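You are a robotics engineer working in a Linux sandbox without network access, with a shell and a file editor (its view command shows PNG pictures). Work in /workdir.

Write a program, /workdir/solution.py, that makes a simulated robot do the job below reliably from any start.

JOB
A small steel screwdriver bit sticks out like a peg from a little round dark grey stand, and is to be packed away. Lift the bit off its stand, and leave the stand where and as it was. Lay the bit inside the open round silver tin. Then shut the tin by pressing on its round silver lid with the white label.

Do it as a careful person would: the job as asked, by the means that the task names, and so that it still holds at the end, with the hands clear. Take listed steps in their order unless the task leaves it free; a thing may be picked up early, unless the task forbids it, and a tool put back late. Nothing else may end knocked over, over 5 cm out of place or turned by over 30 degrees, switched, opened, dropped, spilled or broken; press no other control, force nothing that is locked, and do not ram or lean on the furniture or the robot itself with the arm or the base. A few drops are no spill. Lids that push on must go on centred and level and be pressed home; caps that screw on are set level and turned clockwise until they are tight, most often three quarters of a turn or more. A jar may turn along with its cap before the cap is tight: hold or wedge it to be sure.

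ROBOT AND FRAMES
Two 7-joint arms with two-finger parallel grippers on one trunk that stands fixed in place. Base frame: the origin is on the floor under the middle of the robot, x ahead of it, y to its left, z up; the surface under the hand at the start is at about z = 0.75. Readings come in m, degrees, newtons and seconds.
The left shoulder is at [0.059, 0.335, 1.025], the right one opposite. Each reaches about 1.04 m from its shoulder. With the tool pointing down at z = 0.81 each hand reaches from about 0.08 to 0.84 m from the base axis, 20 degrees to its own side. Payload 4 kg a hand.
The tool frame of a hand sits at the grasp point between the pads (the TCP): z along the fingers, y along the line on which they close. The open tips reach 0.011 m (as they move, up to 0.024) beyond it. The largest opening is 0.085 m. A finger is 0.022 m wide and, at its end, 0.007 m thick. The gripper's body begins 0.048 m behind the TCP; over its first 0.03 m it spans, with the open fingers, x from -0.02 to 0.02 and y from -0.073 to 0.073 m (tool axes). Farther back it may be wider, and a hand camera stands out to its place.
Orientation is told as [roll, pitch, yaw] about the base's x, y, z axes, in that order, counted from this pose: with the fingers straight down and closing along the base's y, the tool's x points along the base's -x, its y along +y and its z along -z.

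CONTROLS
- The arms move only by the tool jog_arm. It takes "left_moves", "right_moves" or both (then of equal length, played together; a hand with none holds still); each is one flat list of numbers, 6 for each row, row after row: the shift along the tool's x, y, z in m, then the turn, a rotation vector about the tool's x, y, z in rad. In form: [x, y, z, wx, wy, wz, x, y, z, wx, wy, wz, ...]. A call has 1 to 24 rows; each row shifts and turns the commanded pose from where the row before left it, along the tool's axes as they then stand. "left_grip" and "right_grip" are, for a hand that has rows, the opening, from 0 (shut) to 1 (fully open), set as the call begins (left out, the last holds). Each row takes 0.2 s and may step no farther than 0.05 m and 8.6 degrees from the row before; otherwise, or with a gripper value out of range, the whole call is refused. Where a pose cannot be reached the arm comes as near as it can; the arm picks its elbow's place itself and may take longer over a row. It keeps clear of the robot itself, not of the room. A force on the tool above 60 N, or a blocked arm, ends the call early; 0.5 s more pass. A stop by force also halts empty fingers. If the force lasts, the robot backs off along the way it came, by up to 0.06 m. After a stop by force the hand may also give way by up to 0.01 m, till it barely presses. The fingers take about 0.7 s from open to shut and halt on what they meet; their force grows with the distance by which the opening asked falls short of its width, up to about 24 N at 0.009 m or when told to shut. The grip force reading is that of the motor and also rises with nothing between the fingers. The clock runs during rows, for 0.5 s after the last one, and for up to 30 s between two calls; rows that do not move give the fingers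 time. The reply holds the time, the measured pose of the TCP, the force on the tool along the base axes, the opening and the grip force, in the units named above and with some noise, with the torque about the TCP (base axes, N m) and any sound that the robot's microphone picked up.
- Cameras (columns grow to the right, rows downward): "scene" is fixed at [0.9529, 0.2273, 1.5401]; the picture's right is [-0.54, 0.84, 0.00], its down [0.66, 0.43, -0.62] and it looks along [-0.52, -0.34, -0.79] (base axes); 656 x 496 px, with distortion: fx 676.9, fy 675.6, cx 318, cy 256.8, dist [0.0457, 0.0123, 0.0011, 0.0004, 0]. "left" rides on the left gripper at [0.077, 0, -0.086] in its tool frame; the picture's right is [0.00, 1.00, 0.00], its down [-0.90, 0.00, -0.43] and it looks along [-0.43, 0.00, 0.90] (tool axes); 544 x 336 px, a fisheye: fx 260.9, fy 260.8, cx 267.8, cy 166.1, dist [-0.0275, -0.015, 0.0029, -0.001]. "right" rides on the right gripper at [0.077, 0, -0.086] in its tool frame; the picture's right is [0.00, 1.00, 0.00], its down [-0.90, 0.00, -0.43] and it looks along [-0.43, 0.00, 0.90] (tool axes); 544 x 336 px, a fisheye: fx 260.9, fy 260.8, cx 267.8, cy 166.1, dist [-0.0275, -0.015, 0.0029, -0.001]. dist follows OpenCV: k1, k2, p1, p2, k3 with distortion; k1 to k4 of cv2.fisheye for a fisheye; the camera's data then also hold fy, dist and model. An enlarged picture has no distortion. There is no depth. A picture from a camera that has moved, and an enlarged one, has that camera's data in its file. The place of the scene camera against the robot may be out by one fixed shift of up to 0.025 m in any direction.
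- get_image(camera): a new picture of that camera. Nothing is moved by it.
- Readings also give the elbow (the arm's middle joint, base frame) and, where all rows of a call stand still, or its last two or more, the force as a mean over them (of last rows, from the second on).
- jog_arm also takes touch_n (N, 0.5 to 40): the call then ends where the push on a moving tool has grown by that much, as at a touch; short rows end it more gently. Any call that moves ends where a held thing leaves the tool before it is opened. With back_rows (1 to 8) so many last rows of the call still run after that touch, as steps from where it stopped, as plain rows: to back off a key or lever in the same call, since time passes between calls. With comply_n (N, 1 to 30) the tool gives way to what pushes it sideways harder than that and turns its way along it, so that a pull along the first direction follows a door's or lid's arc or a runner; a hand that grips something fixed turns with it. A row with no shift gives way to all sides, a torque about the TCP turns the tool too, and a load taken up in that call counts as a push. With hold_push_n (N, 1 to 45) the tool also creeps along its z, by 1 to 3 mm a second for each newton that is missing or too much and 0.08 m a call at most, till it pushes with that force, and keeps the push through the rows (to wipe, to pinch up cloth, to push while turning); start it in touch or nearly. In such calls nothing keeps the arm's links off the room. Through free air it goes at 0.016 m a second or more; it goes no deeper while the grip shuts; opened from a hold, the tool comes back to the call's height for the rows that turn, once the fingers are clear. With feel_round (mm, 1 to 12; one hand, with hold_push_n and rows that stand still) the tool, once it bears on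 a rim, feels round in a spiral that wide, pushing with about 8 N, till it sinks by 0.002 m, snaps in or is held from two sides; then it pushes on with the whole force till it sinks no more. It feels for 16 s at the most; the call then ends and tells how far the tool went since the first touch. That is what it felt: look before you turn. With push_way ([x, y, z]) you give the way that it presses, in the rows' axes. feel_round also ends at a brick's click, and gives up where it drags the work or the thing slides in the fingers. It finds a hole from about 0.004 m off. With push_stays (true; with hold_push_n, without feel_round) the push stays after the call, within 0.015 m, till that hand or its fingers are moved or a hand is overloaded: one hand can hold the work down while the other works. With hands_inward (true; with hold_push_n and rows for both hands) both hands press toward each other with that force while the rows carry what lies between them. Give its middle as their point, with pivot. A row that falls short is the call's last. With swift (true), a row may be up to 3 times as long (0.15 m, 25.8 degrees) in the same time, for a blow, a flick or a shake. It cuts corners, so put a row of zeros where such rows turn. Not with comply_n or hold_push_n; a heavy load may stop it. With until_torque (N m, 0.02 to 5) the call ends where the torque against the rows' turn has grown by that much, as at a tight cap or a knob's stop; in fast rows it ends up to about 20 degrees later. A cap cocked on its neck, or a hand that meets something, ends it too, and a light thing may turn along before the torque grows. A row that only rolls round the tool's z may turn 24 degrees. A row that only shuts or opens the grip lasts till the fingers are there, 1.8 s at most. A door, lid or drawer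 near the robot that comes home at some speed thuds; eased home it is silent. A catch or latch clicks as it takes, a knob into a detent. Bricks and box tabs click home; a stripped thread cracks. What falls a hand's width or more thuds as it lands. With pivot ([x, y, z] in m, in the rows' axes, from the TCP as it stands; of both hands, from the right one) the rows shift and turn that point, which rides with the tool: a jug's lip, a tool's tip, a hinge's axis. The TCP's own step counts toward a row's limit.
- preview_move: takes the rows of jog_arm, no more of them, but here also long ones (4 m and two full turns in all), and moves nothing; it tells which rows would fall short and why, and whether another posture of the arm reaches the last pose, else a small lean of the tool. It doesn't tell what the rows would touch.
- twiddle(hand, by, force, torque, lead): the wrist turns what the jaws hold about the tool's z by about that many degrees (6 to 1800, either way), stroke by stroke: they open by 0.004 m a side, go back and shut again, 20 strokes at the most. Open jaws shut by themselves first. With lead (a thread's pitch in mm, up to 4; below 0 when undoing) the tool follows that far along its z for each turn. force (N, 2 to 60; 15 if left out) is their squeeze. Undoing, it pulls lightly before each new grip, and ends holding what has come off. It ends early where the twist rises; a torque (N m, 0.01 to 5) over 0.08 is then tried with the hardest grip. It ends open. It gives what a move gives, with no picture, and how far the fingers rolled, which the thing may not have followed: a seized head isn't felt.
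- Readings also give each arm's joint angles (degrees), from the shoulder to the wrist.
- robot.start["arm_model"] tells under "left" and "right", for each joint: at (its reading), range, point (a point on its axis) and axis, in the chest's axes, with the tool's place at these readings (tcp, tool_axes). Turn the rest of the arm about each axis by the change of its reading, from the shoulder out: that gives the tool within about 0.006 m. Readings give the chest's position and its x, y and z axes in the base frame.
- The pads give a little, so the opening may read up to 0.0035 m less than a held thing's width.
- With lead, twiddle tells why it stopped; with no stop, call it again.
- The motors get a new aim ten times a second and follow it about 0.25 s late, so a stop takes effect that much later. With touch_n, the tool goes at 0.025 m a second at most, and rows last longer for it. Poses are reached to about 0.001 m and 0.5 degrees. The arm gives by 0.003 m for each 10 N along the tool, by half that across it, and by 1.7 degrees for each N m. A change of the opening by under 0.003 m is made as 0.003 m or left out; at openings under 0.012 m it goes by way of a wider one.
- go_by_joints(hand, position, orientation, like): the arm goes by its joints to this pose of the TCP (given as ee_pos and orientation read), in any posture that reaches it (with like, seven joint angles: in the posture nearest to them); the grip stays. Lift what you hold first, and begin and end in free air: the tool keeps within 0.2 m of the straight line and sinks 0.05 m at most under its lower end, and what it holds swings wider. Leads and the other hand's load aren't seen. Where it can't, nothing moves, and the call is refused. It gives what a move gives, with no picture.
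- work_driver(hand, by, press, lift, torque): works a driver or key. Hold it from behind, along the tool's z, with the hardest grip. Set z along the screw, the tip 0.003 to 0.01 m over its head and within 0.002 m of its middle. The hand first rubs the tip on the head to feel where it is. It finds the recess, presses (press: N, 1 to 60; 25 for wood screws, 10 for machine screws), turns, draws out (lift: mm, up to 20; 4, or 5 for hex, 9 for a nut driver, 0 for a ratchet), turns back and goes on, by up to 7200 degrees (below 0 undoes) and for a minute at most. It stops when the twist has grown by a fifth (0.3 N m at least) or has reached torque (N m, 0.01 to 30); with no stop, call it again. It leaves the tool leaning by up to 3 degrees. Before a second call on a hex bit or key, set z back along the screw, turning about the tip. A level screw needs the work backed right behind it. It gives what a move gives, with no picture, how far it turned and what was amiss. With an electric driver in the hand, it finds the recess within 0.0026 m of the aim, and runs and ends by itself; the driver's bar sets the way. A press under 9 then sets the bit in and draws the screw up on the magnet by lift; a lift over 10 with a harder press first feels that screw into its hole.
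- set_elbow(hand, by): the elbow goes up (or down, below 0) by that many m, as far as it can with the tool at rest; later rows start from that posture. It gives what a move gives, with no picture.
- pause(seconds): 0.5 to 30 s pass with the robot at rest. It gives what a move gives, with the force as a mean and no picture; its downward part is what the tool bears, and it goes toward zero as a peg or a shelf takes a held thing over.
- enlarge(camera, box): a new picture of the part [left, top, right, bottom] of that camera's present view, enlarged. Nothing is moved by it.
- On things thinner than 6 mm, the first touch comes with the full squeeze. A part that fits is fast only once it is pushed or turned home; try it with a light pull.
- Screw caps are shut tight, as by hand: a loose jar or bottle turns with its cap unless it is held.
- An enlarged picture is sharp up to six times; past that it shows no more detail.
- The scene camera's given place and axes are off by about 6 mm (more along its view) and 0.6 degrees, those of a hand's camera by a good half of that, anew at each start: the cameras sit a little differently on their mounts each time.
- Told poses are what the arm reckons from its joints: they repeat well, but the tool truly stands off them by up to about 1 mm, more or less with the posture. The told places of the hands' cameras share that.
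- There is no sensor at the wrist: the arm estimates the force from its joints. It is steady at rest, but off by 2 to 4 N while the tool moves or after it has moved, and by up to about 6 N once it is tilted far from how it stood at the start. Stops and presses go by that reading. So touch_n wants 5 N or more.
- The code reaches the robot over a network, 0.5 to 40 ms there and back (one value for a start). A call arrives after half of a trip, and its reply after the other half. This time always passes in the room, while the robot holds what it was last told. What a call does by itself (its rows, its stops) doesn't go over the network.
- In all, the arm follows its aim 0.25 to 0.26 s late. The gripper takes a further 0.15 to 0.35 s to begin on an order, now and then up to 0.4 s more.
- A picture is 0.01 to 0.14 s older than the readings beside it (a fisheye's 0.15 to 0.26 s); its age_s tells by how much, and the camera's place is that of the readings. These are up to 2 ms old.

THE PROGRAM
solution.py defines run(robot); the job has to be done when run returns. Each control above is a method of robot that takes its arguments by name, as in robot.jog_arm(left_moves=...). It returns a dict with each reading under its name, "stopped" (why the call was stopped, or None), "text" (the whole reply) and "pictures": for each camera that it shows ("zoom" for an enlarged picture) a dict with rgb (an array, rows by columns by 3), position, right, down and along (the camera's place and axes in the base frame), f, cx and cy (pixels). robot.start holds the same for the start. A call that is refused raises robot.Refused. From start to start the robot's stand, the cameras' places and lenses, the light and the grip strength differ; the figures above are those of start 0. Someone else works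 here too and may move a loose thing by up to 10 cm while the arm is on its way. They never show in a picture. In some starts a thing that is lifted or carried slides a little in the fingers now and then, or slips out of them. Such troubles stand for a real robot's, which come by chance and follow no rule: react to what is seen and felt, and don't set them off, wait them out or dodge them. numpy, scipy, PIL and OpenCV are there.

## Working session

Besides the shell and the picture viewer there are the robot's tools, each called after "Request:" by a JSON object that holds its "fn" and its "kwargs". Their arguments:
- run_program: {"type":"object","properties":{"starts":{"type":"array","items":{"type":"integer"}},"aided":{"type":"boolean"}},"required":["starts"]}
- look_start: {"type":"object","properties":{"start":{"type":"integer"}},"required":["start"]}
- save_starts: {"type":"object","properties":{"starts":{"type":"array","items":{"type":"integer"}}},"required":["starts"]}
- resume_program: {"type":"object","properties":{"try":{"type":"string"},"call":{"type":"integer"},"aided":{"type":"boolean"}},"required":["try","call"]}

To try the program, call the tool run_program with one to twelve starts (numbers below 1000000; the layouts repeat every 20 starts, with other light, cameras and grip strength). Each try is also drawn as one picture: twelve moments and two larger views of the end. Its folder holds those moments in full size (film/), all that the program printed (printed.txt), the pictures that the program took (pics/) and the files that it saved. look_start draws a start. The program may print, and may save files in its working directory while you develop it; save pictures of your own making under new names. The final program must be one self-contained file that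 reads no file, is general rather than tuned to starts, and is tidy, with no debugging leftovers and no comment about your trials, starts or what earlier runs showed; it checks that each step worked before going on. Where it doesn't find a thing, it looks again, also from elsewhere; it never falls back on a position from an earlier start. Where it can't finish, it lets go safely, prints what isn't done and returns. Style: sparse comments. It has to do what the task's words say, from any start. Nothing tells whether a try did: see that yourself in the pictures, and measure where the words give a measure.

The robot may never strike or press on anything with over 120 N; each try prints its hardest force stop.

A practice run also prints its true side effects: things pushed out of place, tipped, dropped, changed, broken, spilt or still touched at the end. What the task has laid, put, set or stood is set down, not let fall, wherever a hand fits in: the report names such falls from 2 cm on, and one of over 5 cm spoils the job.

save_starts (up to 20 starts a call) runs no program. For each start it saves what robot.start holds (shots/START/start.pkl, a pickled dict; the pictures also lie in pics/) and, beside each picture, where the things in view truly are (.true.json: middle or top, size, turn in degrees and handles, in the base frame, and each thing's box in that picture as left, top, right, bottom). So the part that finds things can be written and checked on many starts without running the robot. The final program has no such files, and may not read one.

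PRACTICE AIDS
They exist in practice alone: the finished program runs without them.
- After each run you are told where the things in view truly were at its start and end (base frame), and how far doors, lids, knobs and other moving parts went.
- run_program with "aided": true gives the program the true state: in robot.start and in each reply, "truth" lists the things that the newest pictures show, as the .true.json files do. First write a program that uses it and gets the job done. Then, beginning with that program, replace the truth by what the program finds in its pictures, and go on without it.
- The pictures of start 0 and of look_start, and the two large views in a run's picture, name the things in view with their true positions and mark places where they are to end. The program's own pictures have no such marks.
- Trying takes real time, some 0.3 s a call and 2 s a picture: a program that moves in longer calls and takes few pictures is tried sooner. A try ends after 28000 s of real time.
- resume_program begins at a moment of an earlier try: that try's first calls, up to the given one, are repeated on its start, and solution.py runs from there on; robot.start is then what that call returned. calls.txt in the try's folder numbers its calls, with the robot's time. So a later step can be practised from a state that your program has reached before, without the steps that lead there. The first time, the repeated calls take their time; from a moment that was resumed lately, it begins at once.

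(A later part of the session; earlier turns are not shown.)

```bash
cd /workdir && wc -l dev/core.py && sed -n 1,520p dev/core.py
```

```text
984 dev/core.py
"""Lift the bit off its stand, lay it in the tin and press the lid home."""
from collections import namedtuple
from itertools import product

import cv2
import numpy as np
from numpy.linalg import norm
from scipy import ndimage
from scipy.optimize import least_squares
from scipy.spatial.transform import Rotation

MM = 0.001
UP = np.array([0.0, 0.0, 1.0])
TABLE = 0.75
WORKSPACE = np.array([0.65, 0.0, TABLE])

POINTING_DOWN = np.diag([-1.0, 1.0, -1.0])
LENS = np.array([0.077, 0.0, -0.086])
SIGHT = np.array([-0.43, 0.0, 0.903])
WIDEST = 85 * MM
HALF_FINGER = 11 * MM
HAND_LENGTH = 0.3095
WRIST_REACH = 0.3, 0.715
LOWEST_VIEWPOINT = TABLE + 0.062
EASY_POSTURE = [0, 30, -25, 90, 10, 55, 0]

# heights: where the top edge may be over the table; wall: how much of the side shows as outline.
Round = namedtuple('Round', 'name radius heights wall least_share')
TIN = Round('tin', 32.2 * MM, (22 * MM,), 0, 0.6)
LID = Round('lid', 33.15 * MM, (7 * MM, 17 * MM, 27 * MM), 0, 0.45)
STAND = Round('stand', 14 * MM, (7 * MM,), 6 * MM, 0.62)
TIN_DEPTH = TIN.heights[0]
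LID_DEPTH = LID.heights[0]
BIT_LENGTH = 26 * MM
BIT_RADIUS = 2.3 * MM
BIT_FOOT_ON_STAND = 8 * MM

Fit = namedtuple('Fit', 'centre lean share view rays')
Bit = namedtuple('Bit', 'score centre axis')


class Unfinished(Exception):
    """The job cannot go on."""


class Blocked(Unfinished):
    """A move is out of reach or met something."""


class Dropped(Unfinished):
    """The fingers lost what they held."""


# Geometry

def heading(azimuth):
    return np.array([np.cos(np.radians(azimuth)), np.sin(np.radians(azimuth)), 0.0])


def bearing(way):
    return np.degrees(np.arctan2(way[1], way[0]))


def pose(azimuth, tilt, roll=180):
    """Tool axes with the fingers tilted towards the azimuth; at roll 180 the camera is on top."""
    return Rotation.from_euler('ZYZ', [azimuth, -tilt, roll], degrees=True).as_matrix() @ POINTING_DOWN


def tilted(lean):
    return Rotation.from_rotvec([-lean[1], lean[0], 0]).as_matrix()


def finger_reach(gap):
    """How far the finger ends stand beyond the TCP at this opening."""
    return np.sqrt(0.0571 ** 2 - (gap / 2 - 0.005) ** 2) - 0.0325


def by_corner(point, axes, gap):
    """The TCP that puts the lower corner of the tilted finger ends on the point."""
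    return point - axes @ [-HALF_FINGER * np.sign(axes[2, 0]), 0, finger_reach(gap)]


def at_height(point, z):
    return np.array([point[0], point[1], z])


def apart(a, b):
    return norm((a - b)[..., :2], axis=-1)


def grid(centre, half, step):
    t = np.arange(-half, half + step / 2, step)
    return centre + np.stack(np.broadcast_arrays(t[:, None], t[None], 0), -1)


def spokes(count):
    return np.array([heading(360 * i / count) for i in range(count)])


def footprint(centre, azimuth, along, across):
    """Points of two mirrored strips on either side of the azimuth."""
    x, y, side = np.meshgrid(np.linspace(*along, 24), np.linspace(*across, 12), [-1, 1])
    points = np.outer(x, heading(azimuth)) + np.outer(y * side, heading(azimuth + 90))
    return centre + points.reshape(24, 24, 3)


# Pictures

class View:
    """A picture with its camera; the mount corrects the camera's told place and axes."""

    def __init__(self, picture, mount):
        self.picture = picture
        self.rgb = picture['rgb'].astype(np.float32)
        soft = cv2.GaussianBlur(self.rgb, (0, 0), 0.7)
        self.red = (soft[..., 0] - soft[..., 2]) / (soft[..., 0] + soft[..., 2] + 8)
        self.remount(mount)

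    def remount(self, mount):
        told = np.column_stack([self.picture[key] for key in ('right', 'down', 'along')])
        self.origin = np.array(self.picture['position']) + told @ mount[:3]
        self.axes = told @ Rotation.from_rotvec(mount[3:]).as_matrix()

    def project(self, points):
        lens = self.picture
        k = lens.get('dist')
        x, y, z = np.moveaxis((points - self.origin) @ self.axes, -1, 0)
        if lens.get('model') == 'fisheye':
            r = np.hypot(x, y) + 1e-12
            t = np.arctan2(r, z)
            s = t * (1 + k[0] * t ** 2 + k[1] * t ** 4 + k[2] * t ** 6 + k[3] * t ** 8) / r
            x, y = x * s, y * s
        else:
            x, y = x / np.maximum(z, MM), y / np.maximum(z, MM)
            if k is not None:
                r = np.minimum(x * x + y * y, 1)
                s = 1 + k[0] * r + k[1] * r ** 2 + k[4] * r ** 3
                x, y = (x * s + 2 * k[2] * x * y + k[3] * (r + 2 * x * x),
                        y * s + 2 * k[3] * x * y + k[2] * (r + 2 * y * y))
        return np.stack([lens['f'] * x + lens['cx'], lens.get('fy', lens['f']) * y + lens['cy']], -1)

    def sample(self, image, points):
        pixels = self.project(points).astype(np.float32)
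        return cv2.remap(image, pixels[..., 0], pixels[..., 1], cv2.INTER_LINEAR, borderValue=[np.nan] * 4)

    def on_level(self, points, z):
        """Where the lines of sight through the points cross this height."""
        way = points - self.origin
        return self.origin + way * (z - self.origin[2]) / way[..., 2:]

    def greyness(self, points):
        """0 on the reddish wood and outside the picture, 1 on the things that lie on it."""
        return np.nan_to_num(np.clip((0.24 - self.sample(self.red, points)) / 0.16, 0, 1))


def ring_scores(view, thing, centre, half, step):
    """For each place, how much of the thing's outline has grey inside and wood outside."""
    gap = max(2.5 * MM, 1.5 * step)
    pad = int((thing.radius + gap) / step) + 2
    points = grid(centre, half + pad * step, step)
    red = view.sample(view.red, points)
    size = len(red) - 2 * pad

    def shifted(offset):
        i, j = pad + np.rint(offset[:2] / step).astype(int)
        return red[i:i + size, j:j + size]

    rises = [shifted(way * (thing.radius + gap)) - shifted(way * (thing.radius - gap)) for way in spokes(40)]
    score = np.clip(np.nan_to_num(rises) / 0.15, 0, 1).mean(0)
    return points[pad:-pad, pad:-pad], ndimage.gaussian_filter(score, 1.0)


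def round_candidates(view, thing, centre, half):
    found = []
    for height in thing.heights:
        points, score = ring_scores(view, thing, at_height(centre, TABLE + height), half, 2 * MM)
        peaks = (score == ndimage.maximum_filter(score, int(thing.radius / MM))) & (score > 0.3)
        found += zip(score[peaks], points[peaks])
    chosen = []
    for _, point in sorted(found, key=lambda pair: -pair[0]):
        if all(apart(point, other) > thing.radius / 2 for other in chosen):
            chosen.append(point)
    return chosen[:12 if thing is STAND else 4]


def edge_rays(view, thing, centre, lean, window):
    """Lines of sight, in camera axes, to the grey-to-wood edge near the expected outline."""
    out = spokes(240) @ tilted(lean).T
    facing = out @ (view.origin - centre) > thing.radius
    base = centre - np.outer(facing * thing.wall, UP)
    step = 0.1 * MM
    radii = thing.radius + np.arange(-window - MM, window + MM, step)
    red = view.sample(view.red, base[:, None] + out[:, None] * radii[:, None])
    rise = np.nan_to_num(ndimage.gaussian_filter1d(red, 2.0, axis=1, order=1))[:, 10:-10]
    rise = ndimage.gaussian_filter1d(rise, 0.7, axis=0, mode='wrap')
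    best = rise[:, 1:-1].argmax(1) + 1
    before, peak, after = (rise[np.arange(len(out)), best + i] for i in (-1, 0, 1))
    good = (peak > 0.008) & (peak >= before) & (peak >= after)
    radius = radii[10 + best] + step / 2 * (before - after) / np.minimum(before - 2 * peak + after, -1e-9)
    return ((base + out * radius[:, None])[good] - view.origin) @ view.axes


def misfit(view, rays, thing, centre, lean=(0, 0)):
    """By how many millimetres each line of sight misses the thing's outline."""
    normal = tilted(lean)[:, 2]
    ways = rays @ view.axes.T
    misses = []
    for drop in np.linspace(0, thing.wall, 4 if thing.wall else 1):
        middle = centre - drop * normal
        hits = view.origin + ways * ((middle - view.origin) @ normal / (ways @ normal))[:, None]
        misses.append(norm(hits - middle, axis=1) - thing.radius)
    return np.min(misses, 0) / MM


def solve_round(sights, thing, centre, lean, scale):
    """Centre, lean and misses of the outline through (view, rays) pairs; a lean of None stays level."""
    def unpack(v):
        return v[:3] * MM, np.zeros(2) if lean is None else v[3:] / 30

    def cost(v):
        return np.concatenate([misfit(view, rays, thing, *unpack(v)) for view, rays in sights])

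    start = centre / MM if lean is None else np.r_[centre / MM, np.multiply(lean, 30)]
    result = least_squares(cost, start, loss='cauchy', f_scale=scale, max_nfev=60)
    return *unpack(result.x), abs(result.fun)


def fit_round(view, thing, guess, reach, lean=None):
    points, score = ring_scores(view, thing, guess, reach, MM)
    centre = points.reshape(-1, 3)[score.argmax()]
    now = np.zeros(2) if lean is None else lean
    for window, scale in ((4 * MM, 0.6), (2 * MM, 0.25), (MM, 0.12)):
        rays = edge_rays(view, thing, centre, now, window)
        if len(rays) < 40:
            return None
        centre, now, misses = solve_round([(view, rays)], thing, centre, None if lean is None else now, scale)
    return Fit(centre, now, np.sum(misses < 0.35) / 240, view, rays[misses < 0.35])


def find_label(view, centre, half):
    """The middle of the print near the centre, or None; print is fine dark strokes that cross."""
    points = grid(centre, half, 0.25 * MM)
    grey = cv2.GaussianBlur(np.log(np.nan_to_num(view.sample(view.rgb, points), nan=255).mean(2) + 10), (0, 0), 0.7)
    ink = ndimage.binary_opening(cv2.morphologyEx(grey, cv2.MORPH_BLACKHAT, np.ones((5, 5))) > 0.1, np.ones((2, 2)))
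    x, y = np.gradient(ndimage.gaussian_filter(ink * 1.0, 1))
    xx, yy, xy = (cv2.blur(part, (21, 21)) for part in (x * x, y * y, x * y))
    crossed = (xx + yy) / 2 - np.hypot((xx - yy) / 2, xy)
    crossed *= crossed > 0.004
    middle = points.reshape(-1, 3)[cv2.blur(crossed, (121, 121)).argmax()]
    for _ in range(3):
        weights = crossed * (apart(points, middle) < 21 * MM)
        if weights.sum() < 15:
            return None
        middle = np.tensordot(weights, points) / weights.sum()
    return middle


def best_fit(view, thing, guess, reach):
    """The best outline near the guess; only the lid has a label, and only the lid can lean."""
    label = None if thing is STAND else find_label(view, guess, reach + 24 * MM)
    if thing is LID:
        if label is None:
            return None
        guess, reach = label, 6 * MM

    def plausible(fit):
        if fit is None or fit.share < thing.least_share:
            return False
        labelled = label is not None and apart(view.on_level(fit.centre, label[2]), label) < 8 * MM
        return labelled == (thing is LID) and abs(fit.centre[2] - guess[2]) < 0.02 + 0.05 * norm(guess - view.origin)

    fits = [fit_round(view, thing, guess, reach)]
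    if thing is LID and not (plausible(fits[0]) and fits[0].share > 0.85):
        fits += [fit_round(view, thing, view.on_level(guess, TABLE + height), reach, 0.2 * way[:2])
                 for height, way in product(thing.heights, spokes(4))]
    return max(filter(plausible, fits), key=lambda fit: fit.share, default=None)


def join_fits(fits, thing):
    """Centre and lean from several views, which settle the mirror ambiguity of a single one."""
    sights = [(fit.view, fit.rays) for fit in fits]
    results = [solve_round(sights, thing, fits[0].centre, lean, 0.3) for lean in [(0, 0), *0.3 * spokes(4)[:, :2]]]
    centre, lean, misses = min(results, key=lambda result: result[2].mean())
    return fits[0]._replace(centre=centre, lean=lean) if np.median(misses) < 0.6 else None


def solve_mount(fits):
    """The hand camera's mount, the middle of the tin's rim and the misfit, from views of the tin."""
    def cost(v):
        mount = np.r_[v[:3] * MM, np.radians(v[3:6])]
        tin = TIN._replace(radius=TIN.radius + v[9] * MM)
        misses = []
        for fit in fits:
            fit.view.remount(mount)
            misses.append(misfit(fit.view, fit.rays, tin, v[6:9] * MM) * np.sqrt(3 / len(fit.rays)) / 0.15)
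        height = np.arcsinh((v[8] * MM - TABLE - TIN_DEPTH) / (0.7 * MM))
        return np.concatenate(misses + [v[:3] / 4, v[3:6] / 0.4, [v[9] / 0.2, height]])

    result = least_squares(cost, np.r_[np.zeros(6), at_height(fits[0].centre, TABLE + TIN_DEPTH) / MM, 0])
    v = result.x
    error = 0.15 * MM * norm(result.fun[:-8]) / np.sqrt(3 * len(fits))
    return np.r_[v[:3] * MM, np.radians(v[3:6])], v[6:9] * MM, error


def oddness(view, point):
    """How far each pixel stands out from the colour around it, from 0 to 1."""
    pixel = norm(point - view.origin) / view.picture['f']
    ground = cv2.medianBlur(view.picture['rgb'], int(10 * MM / pixel) | 1).astype(np.float32)
    change = cv2.GaussianBlur(np.log(view.rgb + 10), (0, 0), max(0.3 * MM / pixel, 0.7)) - np.log(ground + 10)
    plain = change.reshape(-1, 3)[::7]
    for _ in range(3):
        weight = np.linalg.inv(np.cov(plain.T) + 1e-5 * np.eye(3) + 4e-4)
        plain = plain[np.sum(plain @ weight * plain, -1) < 12]
    return np.clip((np.sqrt(np.sum(change @ weight * change, -1)) - 4) / 6, 0, 1).astype(np.float32)


def small_things(view, centre, half, rounds):
    """Places of free-lying things no longer than the bit, the nearest first."""
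    points = grid(centre, half, MM)
    known = np.zeros(points.shape[:2], bool)
    for (thing, place), part in product(rounds.items(), (0, 0.5, 1)):
        known |= apart(view.on_level(points, centre[2] + part * (place[2] - centre[2])), place) < thing.radius + 3 * MM
    odd = np.nan_to_num(view.sample(oddness(view, centre), points)) > 0.5
    solid = ndimage.binary_opening(view.greyness(points) > 0.8, np.ones((7, 7)))
    labels, count = ndimage.label(ndimage.binary_dilation((ndimage.binary_opening(odd, np.ones((2, 2))) | solid) & ~known))
    blobs = [points[labels == label] for label in range(1, count + 1)]
    places = [blob.mean(0) for blob in blobs if len(blob) > 18 and apart(blob, blob.mean(0)).max() < 20 * MM]
    return sorted(places, key=lambda place: apart(place, centre))


def fit_bit(views, centre, reach, within=np.inf):
    """The best lying and the best upright bit near the centre."""
    step = 0.5 * MM
    maps = [oddness(view, centre) for view in views]
    points = grid(centre, reach + 16 * MM, step)
    kernel = grid(np.zeros(3), 16 * MM, step)

    def level(height):
        seen = [np.nan_to_num(view.sample(odd, points + height * UP)) for view, odd in zip(views, maps)]
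        return np.mean(seen, 0) * (apart(points, centre) < within)

    def best(image, inside, around, axis):
        score = cv2.filter2D(image, -1, (inside / inside.sum() - around / around.sum()).astype(np.float32))
        score[apart(points, centre) > reach] = -1
        return Bit(score.max(), points.reshape(-1, 3)[score.argmax()], axis)

    flat = level(2 * MM)
    lying = []
    for axis in spokes(72)[:36]:
        along, across = abs(kernel @ axis), abs(kernel @ np.cross(UP, axis))
        lying.append(best(flat, (along < 12.5 * MM) & (across < 1.8 * MM),
                          (along < 15 * MM) & (abs(across - 5 * MM) < MM), axis))
    tall = np.mean([level(height) for height in np.arange(2, 25, 2) * MM], 0)
    radius = norm(kernel, axis=2)
    return max(lying, key=lambda bit: bit.score), best(tall, radius < 1.6 * MM, abs(radius - 6 * MM) < MM, UP)


class Camera:
    def __init__(self, robot, name):
        self.robot, self.name = robot, name
        self.mount = np.zeros(6)
        self.first = self.wide()

    def prepare(self):
        pass

    def as_at_first(self, point):
        return point

    def wide(self):
        self.prepare()
        return View(self.robot.get_image(camera=self.name)['pictures'][self.name], self.mount)

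    def zoom(self, point, radius):
        self.prepare()
        point = self.as_at_first(point)
        size = np.array(self.first.rgb.shape[1::-1])
        half = np.clip(self.first.picture['f'] * radius / norm(point - self.first.origin), size[0] / 12, size[1] / 2 - 2)
        middle = np.clip(self.first.project(point), half, size - half)
        box = [int(edge) for edge in np.r_[middle - half, middle + half]]
        return View(self.robot.enlarge(camera=self.name, box=box)['pictures']['zoom'], self.mount)


# Arms

class Arm(Camera):
    """An arm with the camera that rides on its hand."""

    def __init__(self, robot, name):
        self.name = name
        self.side = 1 if name == 'left' else -1
        self.shoulder = np.array([0.059, 0.335 * self.side, 1.025])
        self.table = TABLE
        self.least_gap = 0.0
        self.snapped = False
        self.note(robot.start)
        self.goal = self.home = self.position, self.axes
        super().__init__(robot, name)

    def note(self, reply):
        self.position = np.array(reply[self.name + '_ee_pos'])
        self.axes = Rotation.from_euler('xyz', reply[self.name + '_orientation'], degrees=True).as_matrix() @ POINTING_DOWN
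        self.force = np.array(reply[self.name + '_force'])
        self.gap = reply[self.name + '_finger_gap']
        self.snapped |= 'snap' in reply['text']
        self.at_rest = False
        if self.gap < self.least_gap:
            self.least_gap = 0.0
            raise Dropped(f'the {self.name} hand lost what it held')

    def prepare(self):
        if not self.at_rest:
            self.note(self.robot.pause(seconds=0.5))
            self.at_rest = True

    def as_at_first(self, point):
        return self.home[0] + self.home[1] @ self.axes.T @ (point - self.position)

    def behind_fingers(self, points):
        ways = (points - self.position) @ self.axes - LENS
        crossing = LENS + ways * (HALF_FINGER - LENS[0]) / np.minimum(ways[..., :1], -1e-6)
        across, along = abs(crossing[..., 1]), crossing[..., 2]
        return (along < 0.02) & (across < 0.085) & ((across > 0.03) | (along < -0.02))

    def radial(self, point):
        return bearing(point - self.shoulder)

    def reaches(self, position, axes):
        return WRIST_REACH[0] < norm(position - HAND_LENGTH * axes[:, 2] - self.shoulder) < WRIST_REACH[1]

    def jog(self, rows, opening=None, **options):
        options[self.name + '_moves'] = [float(value) for value in np.ravel(rows)]
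        if opening is not None:
            options[self.name + '_grip'] = opening / WIDEST
        reply = self.robot.jog_arm(**options)
        try:
            self.note(reply)
        finally:
            if reply['stopped']:
                self.goal = self.position, self.axes
        return reply['stopped']

    def move(self, position, axes=None, opening=None, step=0.04):
        """Go in a straight line, turning evenly on the way."""
        axes = self.goal[1] if axes is None else axes
        for _ in range(10):
            start, turned = self.goal
            turn = Rotation.from_matrix(turned.T @ axes).as_rotvec()
            count = int(np.ceil(max(norm(position - start) / step, norm(turn) / np.radians(8), 1)))
            frames = [turned @ Rotation.from_rotvec(turn * i / count).as_matrix() for i in range(min(count, 24) + 1)]
            rows = [np.r_[frame.T @ (position - start), turn] / count for frame in frames[:-1]]
            preview = self.robot.preview_move(**{self.name + '_moves': [float(value) for value in np.ravel(rows)]})
            if 'every row is in reach' not in preview['text']:
                raise Blocked(f'the {self.name} arm cannot reach {np.round(position, 3)}')
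            self.goal = start + (position - start) * len(rows) / count, frames[-1]
            stopped = self.jog(rows, opening)
            if stopped and 'left the tool' not in stopped:
                raise Blocked(f'the {self.name} arm was stopped: {stopped}')
            if not stopped and len(rows) == count:
                return
        raise Blocked(f'the {self.name} arm keeps being stopped')

    def shift(self, way, **options):
        self.move(self.goal[0] + way, **options)

    def rub(self, radius):
        """Go once round a small level circle and back to its middle."""
        path = np.vstack([np.zeros(3), radius * spokes(12), radius * spokes(12)[:2], np.zeros(3)])
        self.jog(np.pad(np.diff(path, axis=0) @ self.goal[1], ((0, 0), (0, 3))))

    def grip(self, opening):
        self.least_gap = 0.0
        self.jog(np.zeros((4, 6)), opening)

    def grasp(self, opening, thinnest, thickest):
        """Close the fingers and tell whether something of that width is between them."""
        self.least_gap = 0.0
        self.jog(np.zeros(6), opening)
        held = thinnest < self.gap < thickest
        self.least_gap = thinnest if held else 0.0
        return held

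    def rise(self, z):
        if self.goal[0][2] < z:
            self.move(at_height(self.goal[0], z), step=0.02)

    def park(self):
        place, axes = np.array([0.45, 0.33 * self.side, 1.0]), pose(0, 10)
        self.rise(TABLE + 0.08)
        if self.goal[0][2] < 0.95:
            self.move(at_height(self.goal[0] - 0.08 * heading(self.radial(self.goal[0])), 0.95))
        angles = Rotation.from_matrix(axes @ POINTING_DOWN).as_euler('xyz', degrees=True)
        reply = self.robot.go_by_joints(hand=self.name, position=place.tolist(), orientation=angles.tolist(),
                                        like=EASY_POSTURE)
        self.goal = place, axes
        self.note(reply)
        if reply['stopped']:
            self.goal = self.position, self.axes

    def travel(self, position, axes, opening=None):
        """Move through free air, starting again from the easy posture if the wrist has run out of travel."""
        try:
            self.move(position, axes, opening, step=0.02 if self.least_gap else 0.04)
        except Blocked:
            if self.least_gap:
                raise
            self.park()
            self.move(position, axes, opening)

    def viewpoint(self, point, distance, turn=0, tilt=25, roll=180, above=0):
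        """A pose from which the camera has the point so many degrees above the middle of its picture."""
        changes = product(range(-20, 41, 5), range(-60, 61, 15))
        for more_tilt, more_turn in sorted(changes, key=lambda change: 3 * abs(change[0]) + abs(change[1])):
            axes = pose(self.radial(point) + turn + more_turn, np.clip(tilt + more_tilt, 5, 55), roll)
            sight = axes @ Rotation.from_euler('y', above, degrees=True).apply(SIGHT)
            position = point - axes @ LENS - distance * sight
            position += sight * max(LOWEST_VIEWPOINT - position[2], 0) / sight[2]
            if self.reaches(position, axes):
                return position, axes
        raise Blocked(f'the {self.name} hand cannot look at {np.round(point, 3)}')
```

```bash
cd /workdir && sed -n 520,1050p dev/core.py
```

```text
        raise Blocked(f'the {self.name} hand cannot look at {np.round(point, 3)}')

    def let_go(self):
        """Set down whatever is held, open the fingers and get out of the way."""
        if self.least_gap:
            self.least_gap = 0.0
            drop = np.clip(self.position[2] - self.table - 0.01, 0, 0.24)
            self.jog([np.r_[self.goal[1].T @ (-UP * drop / 24), 0, 0, 0]] * 24, touch_n=6)
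            self.goal = self.position, self.axes
        self.grip(min(self.gap + 12 * MM, WIDEST))
        self.park()


# The job

class Job:
    def __init__(self, robot):
        self.scene = Camera(robot, 'scene')
        self.left, self.right = Arm(robot, 'left'), Arm(robot, 'right')
        self.places = {}
        self.poor_grips = []
        self.undone = ['the bit is not in the tin', 'the tin is not shut']

    def run(self):
        for arm in (self.left, self.right):
            arm.grip(WIDEST)
            arm.park()
        for thing, arm in ((TIN, self.left), (LID, self.left), (STAND, self.right)):
            self.search(arm, thing)
        self.calibrate(self.left)
        self.left.park()
        self.calibrate(self.right)
        self.pack_bit()
        self.undone.pop(0)
        self.right.park()
        self.shut_tin()
        self.undone.pop(0)
        self.left.park()

    def start_afresh(self, trouble):
        print(f'Letting go and trying again: {trouble}.')
        for arm in (self.right, self.left):
            arm.let_go()

    # Finding things

    def measure(self, camera, thing, guess, reach=12 * MM):
        fit = best_fit(camera.zoom(guess, thing.radius + reach), thing, guess, reach)
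        if fit and (thing is not LID or camera is self.scene):
            return fit._replace(centre=fit.view.on_level(fit.centre, guess[2]))
        return fit

    def lookouts(self, arm, thing):
        """Cameras to look with, each with the middle and half width of the area to search."""
        if thing in self.places:
            place = self.places[thing]
            yield arm, place, 0.16
            arm.shift(0.04 * UP - 0.05 * heading(arm.radial(place)))
            yield arm, place, 0.16
        yield self.scene, WORKSPACE, 0.5
        for x, y in product((0.5, 0.75), (0.2, 0, -0.2)):
            place = np.array([x, y, TABLE])
            arm.rise(TABLE + 0.18)
            arm.travel(*arm.viewpoint(place, 0.32))
            yield arm, place, 0.25

    def search(self, arm, thing):
        for camera, middle, half in self.lookouts(arm, thing):
            for guess in round_candidates(camera.wide(), thing, middle, half):
                fit = self.measure(camera, thing, guess, 45 * MM if thing is LID else 12 * MM)
                if fit:
                    self.places[thing] = fit.centre
                    return
        raise Unfinished(f'the {thing.name} was not found')

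    def approach(self, arm, thing, pose_for, opening=None):
        """Go to pose_for(the thing's place) until the thing is seen there, and return its outline."""
        for _ in range(7):
            place = self.places[thing]
            if thing is not LID:
                place = at_height(place, arm.table + thing.heights[0])
            arm.travel(*pose_for(place), opening)
            fit = self.measure(arm, thing, place)
            if fit is None:
                self.search(arm, thing)
                continue
            self.places[thing] = fit.centre
            if apart(fit.centre, place) < 6 * MM:
                return fit
        raise Unfinished(f'the {thing.name} could not be measured')

    def clutter(self, arm, point, ignore):
        """Look over the table round the point; the result tells how much of a footprint is taken."""
        arm.travel(*arm.viewpoint(point, 0.24, tilt=10, above=15), WIDEST)
        view = arm.wide()

        def taken(points):
            grey = view.greyness(points) * ~arm.behind_fingers(points)
            for thing, place in self.places.items():
                inside = apart(points, place) < thing.radius + 2 * MM
                grey = np.where(inside, thing is not ignore, grey)
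            return grey.mean()

        return taken

    def calibrate(self, arm):
        """Find how the hand's camera sits on its mount from five views of the tin."""
        side = arm.side
        views = [(0.16, 0, 25, 180, 20), (0.18, 0, 25, 90 * side, 0), (0.21, 25 * side, 25, 10 * side, 0),
                 (0.2, 0, 35, 90 * side, 0), (0.19, 0, 50, 180, 0)]
        for _ in range(3):
            fits = [self.approach(arm, TIN, lambda tin: arm.viewpoint(tin, 0.18))]
            for view in views:
                arm.travel(*arm.viewpoint(self.places[TIN], *view))
                fits.append(self.measure(arm, TIN, self.places[TIN]))
            fits = [fit for fit in fits if fit]
            if len(fits) < 5:
                continue
            mount, rim, error = solve_mount(fits)
            if error < 0.45 * MM and abs(rim[2] - TIN_DEPTH - TABLE) < 8 * MM:
                arm.mount, arm.table, self.places[TIN] = mount, rim[2] - TIN_DEPTH, rim
                return
            self.search(arm, TIN)
        raise Unfinished(f'the views of the {arm.name} camera do not agree')

    # The bit

    def pack_bit(self):
        arm = self.right
        bit = None
        for _ in range(8):
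            try:
                ends = self.pick_bit(bit) if bit else self.pull_bit()
                if ends is not None:
                    self.lay_bit(ends)
            except Dropped:
                print('The bit slipped out of the fingers; looking for it.')
            except Blocked as trouble:
                self.start_afresh(trouble)
            last_held = at_height(arm.position, arm.table)
            arm.rise(arm.table + 0.08)
            if self.bit_in_tin():
                return
            bit = self.find_bit(last_held)
        raise Unfinished('the bit could not be brought into the tin')

    def stand_grips(self):
        """Tool axes for the hand that holds the stand, lying low over free table, and the one that pulls."""
        stand = at_height(self.places[STAND], TABLE)
        usual = self.left.radial(stand) - 14
        taken = self.clutter(self.right, stand - 0.09 * heading(usual), STAND)

        def cost(azimuth):
            reachable = all(arm.reaches(by_corner(stand + 0.03 * UP, axes, 0.01), axes)
                            for arm, axes in ((self.left, pose(azimuth, 63)), (self.right, pose(azimuth + 97, 40))))
            return (taken(footprint(stand, azimuth, (-0.17, 0.015), (0, 0.05)))
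                    + abs(azimuth - usual) / 2000 + (not reachable))

        azimuth = min(usual + np.arange(-40, 56, 5), key=cost)
        return pose(azimuth, 63), pose(azimuth + 97, 40)

    def hold_stand(self):
        """Pinch the stand's foot with the left hand; returns the right hand's pose for the bit."""
        left, right = self.left, self.right
        for _ in range(4):
            holder, puller = self.stand_grips()

            def foot(stand):
                return by_corner(at_height(stand, left.table + 2 * MM), holder, 2 * STAND.radius)

            def shank(stand):
                return by_corner(at_height(stand, right.table + BIT_FOOT_ON_STAND + 16 * MM), puller, 4 * MM)

            planned = self.places[STAND]
            seen = self.approach(right, STAND, lambda stand: (shank(stand) - 0.05 * puller[:, 2] + 0.04 * UP, puller))
            if apart(seen.centre, planned) > 0.02:
                continue
            right.move(shank(seen.centre) - 0.12 * puller[:, 2] + 0.06 * UP, opening=13 * MM)
            left.travel(foot(seen.centre) - 0.2 * holder[:, 2] + 0.05 * UP, holder, 45 * MM)
            fit = self.approach(left, STAND, lambda stand: (foot(stand) - 0.04 * holder[:, 2] + 0.04 * UP, holder))
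            if apart(fit.centre, seen.centre) < 7 * MM:
                left.move(foot(fit.centre) + 6 * MM * UP, step=0.01)
                fit = self.measure(left, STAND, fit.centre)
                if fit and apart(fit.centre, seen.centre) < 7 * MM:
                    left.move(foot(fit.centre), step=2 * MM)
                    if left.grasp(0, 24 * MM, 31 * MM):
                        return shank(seen.centre), puller
            self.leave_stand()
        raise Unfinished('the stand could not be held')

    def leave_stand(self):
        left = self.left
        left.grip(45 * MM)
        left.shift(0.01 * UP - 0.06 * left.goal[1][:, 2], step=0.01)
        left.shift(0.03 * UP - 0.14 * left.goal[1][:, 2])
        left.park()

    def pull_bit(self):
        """Draw the bit out of the held stand; returns its ends in the tool frame, or None."""
        arm = self.right
        position, axes = self.hold_stand()
        ends = None
        for _ in range(2):
            arm.move(position + 0.04 * UP - 0.02 * axes[:, 2], axes, 13 * MM)
            arm.move(position + 0.015 * UP, step=0.01)
            arm.move(position, step=3 * MM)
            try:
                if arm.grasp(0, 1.5 * MM, 6 * MM):
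                    arm.shift(5 * MM * UP, step=MM)
                    arm.shift(16 * MM * UP, step=2 * MM)
                    ends = [-HALF_FINGER, 0, finger_reach(4 * MM)] + np.outer([-16 * MM, BIT_LENGTH - 16 * MM], axes[2])
                    break
            except Dropped:
                print('The fingers slid off the bit.')
            arm.grip(13 * MM)
            arm.move(position + 0.04 * UP, step=0.01)
        self.leave_stand()
        return ends

    def lay_bit(self, ends):
        """Turn the bit nearly level, lower it to the tin's floor and let go."""
        arm = self.right
        upright = abs(arm.axes[2] @ (ends[1] - ends[0])) > BIT_LENGTH / 2
        tip = finger_reach(4 * MM)
        fingers = np.array(list(product((-HALF_FINGER, HALF_FINGER), [0], (tip, tip - 24 * MM))))

        def over(point, azimuth, axes, height):
            points = np.vstack([ends @ axes.T - BIT_RADIUS * UP, fingers @ axes.T])
            along = points @ heading(azimuth)
            middle = (along.min() + along.max()) / 2 * heading(azimuth)
            return at_height(point - middle, arm.table + height - points[:, 2].min()), axes

        azimuth = arm.radial(self.places[TIN]) - (22 if upright else 0)
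        axes = pose(azimuth, 25, 0 if upright else 180)
        if upright:
            halfway = (arm.position + self.places[TIN]) / 2
            arm.travel(*over(halfway, azimuth, pose(azimuth + 20, 28, -90), 33 * MM))
        tin = self.approach(arm, TIN, lambda tin: over(tin, azimuth, axes, 35 * MM)).centre
        arm.move(*over(tin, azimuth, axes, 28 * MM), step=5 * MM)
        arm.move(*over(tin, azimuth, axes, 8 * MM), step=5 * MM)
        arm.move(*over(tin, azimuth, axes, 2.5 * MM), step=MM)
        arm.grip(13 * MM)
        arm.shift(0.04 * UP, step=0.01)
        if upright:
            arm.travel(*arm.viewpoint(tin, 0.2, roll=-90))

    def bit_in_tin(self):
        arm = self.right
        for tilt in (25, 32):
            tin = self.approach(arm, TIN, lambda tin: arm.viewpoint(tin, 0.16, tilt=tilt), WIDEST)
            lying, _ = fit_bit([tin.view], at_height(tin.centre, arm.table + MM), 28 * MM, 29.5 * MM)
            if lying.score > 0.3:
                return True
        return False

    def find_bit(self, last_held):
        """Search where the bit was last held, then from the tin to the stand; None if it is nowhere."""
        arm = self.right
        tin, stand = (at_height(self.places[thing], arm.table) for thing in (TIN, STAND))
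        aside = 0.12 * heading(bearing(stand - tin) + 90)
        steps = (0, 0.1), (0, 0.5), (0, 0.9), (-1, 0.8), (-1, 0.2), (1, 0.2), (1, 0.6)
        areas = [last_held] + [tin + (stand - tin) * part + aside * side for side, part in steps]
        tried = []
        for area in areas:
            arm.travel(*arm.viewpoint(area, 0.27, tilt=20, above=8), WIDEST)
            for place in small_things(arm.zoom(area, 0.11), area, 0.1, self.places)[:3]:
                if all(apart(place, other) > 0.01 for other in tried):
                    tried.append(place)
                    bit = self.examine_bit(place)
                    if bit.score > 0.55:
                        return bit
        return None

    def examine_bit(self, place):
        arm = self.right
        views = []
        for turn, tilt in ((0, 25), (-25, 50), (35, 45)):
            arm.travel(*arm.viewpoint(place, 0.17, turn, tilt))
            views.append(arm.zoom(place, 0.035))
        return max(fit_bit(views, place, 16 * MM), key=lambda bit: bit.score)

    def pick_bit(self, bit):
        """Take the bit off the table; returns its ends in the tool frame, or None."""
        arm = self.right
        upright = bit.axis is UP
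        radial = arm.radial(bit.centre)
        taken = self.clutter(arm, bit.centre, None)
        plans = []
        for turn, tilt, slide in product(range(-80, 81, 5), (40,) if upright else (25, 35, 45), (0, -5 * MM, 5 * MM)):
            axes = pose(radial + turn, tilt)
            askew = 0 if upright else np.degrees(np.arcsin(abs(axes[:, 1] @ bit.axis)))
            point = bit.centre + (9 * MM * UP if upright else slide * bit.axis - 1.5 * MM * UP)
            position = by_corner(point, axes, 4 * MM)
            if askew < 40 and arm.reaches(position + 0.03 * UP, axes):
                cost = (10 * taken(footprint(point, radial + turn, (-0.02, 0.018), (0.006, 0.018)))
                        + (askew / 30) ** 2 + (turn / 90) ** 2 + tilt / 40 + abs(slide) / 0.01)
                plans.append((cost, position, axes))
        if not plans:
            raise Unfinished('the bit lies out of reach')
        _, position, axes = min(plans, key=lambda plan: plan[0])
        arm.travel(position + 0.05 * UP, axes, 17 * MM)
        arm.move(position + 8 * MM * UP, step=0.01)
        arm.move(position, step=2 * MM)
        if not arm.grasp(0, 1.5 * MM, 6.5 * MM):
            arm.grip(17 * MM)
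            return None
        axis = UP if upright else heading(bearing(axes[:, 2]))
        middle = bit.centre + (BIT_LENGTH / 2 if upright else BIT_RADIUS) * UP - arm.position
        ends = (middle + np.outer([-BIT_LENGTH / 2, BIT_LENGTH / 2], axis)) @ axes
        arm.shift(0.036 * UP, step=6 * MM)
        return ends

    # The lid

    def shut_tin(self):
        arm = self.left
        bias = self.sight_tin()
        for _ in range(14):
            lid = self.examine_lid()
            try:
                if not self.sits_on_tin(lid):
                    if self.pick_lid(lid):
                        self.set_lid(bias)
                elif not arm.snapped:
                    self.press_lid(lid)
                else:
                    return
            except Dropped:
                print('The lid slipped out of the fingers; looking for it.')
                self.places[LID] = at_height(arm.position + 0.02 * arm.axes[:, 2], arm.table + LID.heights[1])
                arm.grip(WIDEST)
            except Blocked as trouble:
                self.start_afresh(trouble)
            arm.rise(arm.table + 0.08)
        raise Unfinished('the lid could not be pressed home')

    def over_tin(self, tin, back=0.0):
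        """The pose that carries the lid level above the tin, or so far short of it."""
        azimuth = self.left.radial(tin) - 25
        axes = pose(azimuth, 25)
        return by_corner(tin + 12 * MM * UP - (back + 2.5 * MM) * heading(azimuth), axes, 67 * MM), axes

    def sight_tin(self):
        """The lid will hide the tin from above: learn how that view differs from one taken short of it."""
        arm = self.left
        arm.travel(self.over_tin(self.places[TIN])[0] + 0.08 * UP, self.over_tin(self.places[TIN])[1])
        for _ in range(3):
            above = self.approach(arm, TIN, self.over_tin, 67 * MM)
            short = self.approach(arm, TIN, lambda tin: self.over_tin(tin, 0.075))
            if apart(above.centre, short.centre) < 2.5 * MM:
                arm.rise(arm.table + 0.08)
                return above.centre - short.centre
        raise Unfinished('the tin does not stay in one place')

    def examine_lid(self):
        arm = self.left
        for turn in (0, -30, 30):
            fits = [self.approach(arm, LID, lambda lid: arm.viewpoint(lid, 0.17, turn), WIDEST)]
            arm.travel(*arm.viewpoint(fits[0].centre, 0.18, turn, 50))
            fits.append(self.measure(arm, LID, fits[0].centre))
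            lid = fits[1] and join_fits(fits, LID)
            if lid:
                self.places[LID] = lid.centre
                return lid
        raise Unfinished('the lid could not be measured')

    def sits_on_tin(self, lid):
        """Whether the lid has dropped over the rim all round, so that it can be pressed."""
        rise = lid.centre[2] - self.left.table - TIN_DEPTH
        return rise > -2 * MM and rise + LID.radius * norm(lid.lean) < 4.5 * MM

    def pick_lid(self, lid):
        arm = self.left
        lean = lid.lean if norm(lid.lean) > np.radians(3) else np.zeros(2)
        frame = tilted(lean)
        centre = lid.centre
        if not lean.any() and centre[2] < arm.table + LID_DEPTH + 3 * MM:
            centre = at_height(centre, arm.table + LID_DEPTH)
        taken = self.clutter(arm, at_height(centre, arm.table), LID)
        usual = arm.radial(centre) - 25

        def grasp_pose(centre, azimuth):
            axes = frame @ pose(azimuth, 25)
            corner = centre - frame @ (7.5 * MM * UP + 2.5 * MM * heading(azimuth))
            corner[2] = max(corner[2], arm.table + MM)
            return by_corner(corner, axes, 67 * MM), axes

        def cost(azimuth):
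            in_the_way = sum(taken(footprint(at_height(centre, arm.table), azimuth, (-0.01 - spare, 0.02 + spare),
                                             (0.037, 0.052 + spare))) for spare in (0, 0.008, 0.016))
            return (4 * in_the_way * (centre[2] < arm.table + TIN_DEPTH) + 5 * abs(lean @ heading(azimuth + 90)[:2])
                    + abs(azimuth - usual) / 600 + 10 * (not arm.reaches(*grasp_pose(centre, azimuth)))
                    + 0.15 * sum(abs(azimuth - poor) < 8 for poor in self.poor_grips))

        azimuth = min(usual + np.arange(-70, 111, 5), key=cost)
        position, axes = grasp_pose(centre, azimuth)
        arm.travel(position + 0.07 * UP, axes, WIDEST)
        arm.move(position + 0.025 * UP, step=0.02)
        again = self.measure(arm, LID, centre)
        if not again or apart(again.view.on_level(again.centre, centre[2]), centre) > 5 * MM:
            return False
        position, _ = grasp_pose(again.view.on_level(again.centre, centre[2]), azimuth)
        arm.move(position, step=4 * MM)
        before = arm.position[2]
        held = arm.grasp(58 * MM, 62 * MM, 72 * MM)
        # Fingers that ride up the lid's side as they close have only a weak hold.
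        if not held or arm.gap < 65 * MM or arm.position[2] - before > 1.8 * MM:
            self.poor_grips.append(azimuth)
            arm.grip(WIDEST)
            return False
        self.poor_grips.clear()
        arm.shift(max(arm.table + 0.04 + LID.radius * norm(lean) - centre[2], 0.012) * UP, step=6 * MM)
        return True

    def set_lid(self, bias):
        """Centre the held lid over the tin by sight, lower it over the rim and let go."""
        arm = self.left
        tin = self.approach(arm, TIN, lambda tin: self.over_tin(tin, 0.075)).centre + bias
        arm.move(*self.over_tin(tin), step=0.015)
        self.places[LID] = tin + (11 * MM + LID_DEPTH) * UP
        lid = self.measure(arm, LID, self.places[LID], 8 * MM)
        if lid is None:
            raise Unfinished('the lid cannot be seen in the hand')
        held = arm.axes.T @ (lid.centre - arm.position)
        over_rim = tin + (LID_DEPTH + 2.5 * MM + LID.radius * norm(lid.lean)) * UP
        arm.shift(over_rim - lid.centre, step=2 * MM)
        for _ in range(4):
            error = at_height(tin - arm.position - arm.axes @ held, 0)
            if norm(error) < 0.45 * MM:
                break
            arm.shift(0.7 * error)
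        arm.snapped = False
        arm.shift((tin[2] - 0.5 * MM - over_rim[2]) * UP, step=MM)
        arm.rub(2.5 * MM)
        arm.grip(WIDEST)
        self.places[LID] = tin + 2 * MM * UP

    def press_lid(self, lid):
        """Press on the lid's middle, harder and harder, until it snaps home."""
        arm = self.left
        axes = pose(arm.radial(lid.centre) - 25, 25)
        touch = by_corner(lid.centre + MM * UP, axes, 13 * MM)
        arm.travel(touch + 0.025 * UP, axes, 13 * MM)
        again = self.measure(arm, LID, lid.centre)
        if again and apart(again.centre, lid.centre) < 4 * MM:
            arm.move(touch + 3 * MM * UP, step=8 * MM)
            unloaded = arm.force[2]
            while not arm.snapped and arm.force[2] - unloaded < 47 and arm.goal[0][2] > touch[2] - 0.06:
                arm.shift(-4 * MM * UP, step=2 * MM)
            arm.move(touch + 0.01 * UP, step=5 * MM)
        arm.rise(arm.table + 0.08)


def run(robot):
    job = Job(robot)
    try:
        job.run()
        print('The bit lies in the tin and the lid is pressed home.')
    except (Unfinished, robot.Refused) as trouble:
        print(f'Not done: {" and ".join(job.undone) or "the hands are not parked"} ({trouble}).')
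        for arm in (job.right, job.left):
            try:
                arm.let_go()
            except (Unfinished, robot.Refused) as trouble:
                print(f'The {arm.name} hand is not clear ({trouble}).')
```

```bash
cd /workdir && cat dev/hooks.py dev/make.sh dev/t_truelabel.py dev/t_offset.py; ls runs | tail -20
```

```text
# ---- dev hooks
import pickle, traceback, time
np.set_printoptions(precision=4, suppress=True, linewidth=200)
LOG=[];TRUTH={};FAULT={}
def say(*a):
    with open('say.txt','a') as f: print(*a,file=f)
class Spy:
    def __init__(s,robot): s.r=robot; s.start=robot.start; s.Refused=robot.Refused; s.clock=0; s.n=0
    def __getattr__(s,name):
        def call(**kw):
            r=getattr(s.r,name)(**kw); s.n+=1
            s.clock=r.get('clock',s.clock)
            tr=r.get('truth')
            if tr:
                for t in (tr['things'] if isinstance(tr,dict) else tr): TRUTH[t['name']]=t
            if name=='preview_move' and 'every row is in reach' not in r['text']: say('   PREVIEW',r['text'][:400])
            if name in('jog_arm','go_by_joints'):
                h=kw.get('hand') or ('left' if 'left_moves' in kw else 'right')
                say('  #%d'%s.n,name[:3],h[0],r['clock'],r[h+'_ee_pos'],r[h+'_orientation'],'F',r[h+'_force'],'gap',r[h+'_finger_gap'],'q',[round(q) for q in r[h+'_joint angles']],r['stopped'] or '',*[l for l in r['text'].split('\n') if l.startswith('heard')])
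            if name in('get_image','enlarge'):
                p=list(r['pictures'].values())[-1] if name=='get_image' else r['pictures']['zoom']
                LOG.append(dict(tag='%d'%s.n,h=kw['camera'],zoom=p,truth={k:dict(v) for k,v in TRUTH.items()}))
            return r
        return call
def brief(v):
    if isinstance(v,Fit): return 'Fit(%s lean %s share %.2f)'%(v.centre,np.degrees(v.lean).round(1),v.share)
    if isinstance(v,Round): return v.name
    if isinstance(v,Camera): return v.name
    if isinstance(v,Bit): return 'Bit(%.2f %s %s)'%(v.score,v.centre,v.axis.round(2))
    if isinstance(v,(list,tuple)): return '['+', '.join(brief(x) for x in v[:8])+']'
    if isinstance(v,np.ndarray): return str(v).replace('\n','') if v.size<10 else 'arr'
    if callable(v) or isinstance(v,(View,Job,dict)): return '.'
    return str(v)
def traced(f,enter=False):
    def g(*a,**k):
        if enter: say('>',f.__name__,*[brief(x) for x in a])
        t=time.process_time();r=f(*a,**k)
        say('<',f.__name__,*[brief(x) for x in a],'=',brief(r),'%.1fs'%(time.process_time()-t),'pic',len(LOG)-1)
        return r
    return g
for n in 'measure sits_on_tin examine_bit bit_in_tin examine_lid sight_tin'.split(): setattr(Job,n,traced(getattr(Job,n)))
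for n in 'search calibrate stand_grips hold_stand pull_bit lay_bit find_bit pick_bit pick_lid set_lid press_lid'.split(): setattr(Job,n,traced(getattr(Job,n),True))
for n in 'solve_mount small_things fit_bit round_candidates'.split(): globals()[n]=traced(globals()[n])
_run=run
def run(robot):
    try: _run(Spy(robot))
    finally: pickle.dump(LOG,open('log.pkl','wb'))
#!/bin/sh
cd /workdir; cat dev/core.py "$@" > solution.py; python -c "import ast;ast.parse(open('solution.py').read())"; python -m pyflakes solution.py 2>/dev/null; wc -l solution.py

# ---- data run: the label's place comes from the truth
def find_label(view, centre, half):
    t=TRUTH.get('tin lid')
    if t is None: return None
    p=view.on_level(np.array(t['centre'])+0.004*UP,centre[2])
    if norm(p-view.origin)>0.6:
        pts,score=ring_scores(view,LID,p,0.04,2*MM);p=pts.reshape(-1,3)[score.argmax()]
    return p if abs(p-centre).max()<half-0.01 else None

# ---- lid placing tolerance
def job_run(self):
    for arm in (self.left,self.right): arm.grip(WIDEST); arm.park()
    self.search(self.left,TIN);self.search(self.left,LID);self.calibrate(self.left)
    rng=np.random.default_rng(int(abs(self.left.home[0][0])*1e4))
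    arm=self.left;bias=self.sight_tin();lid=self.examine_lid()
    for d in (1.2,1.5,2.0,2.5,0):
        a=rng.uniform(0,360)
        if not self.pick_lid(lid): print('pick failed');arm.rise(arm.table+0.08);lid=self.examine_lid();continue
        try:self.set_lid(bias+d*MM*heading(a))
        except Dropped: print('dropped');arm.grip(WIDEST)
        arm.rise(arm.table+0.08);lid=self.examine_lid();t=TRUTH['tin lid'];r=self.lid_rise(lid)
        print(d,'dir %d'%((a-arm.radial(lid.centre)+25)%360),'rise %.1f lean %.1f'%((r or 0)*1e3,np.degrees(norm(lid.lean))),'true',t['centre'],t['tilt'],TRUTH['spares tin']['centre'][:2],arm.snapped)
        if arm.snapped:break
Job.run=job_run
022_start5
022_start6
023_start32
023_start33
023_start34
023_start35
023_start36
023_start37
023_start38
023_start39
023_start40
023_start41
027_start11
027_start12
027_start13
027_start39
027_start53
027_start76
027_start79
027_start82
```

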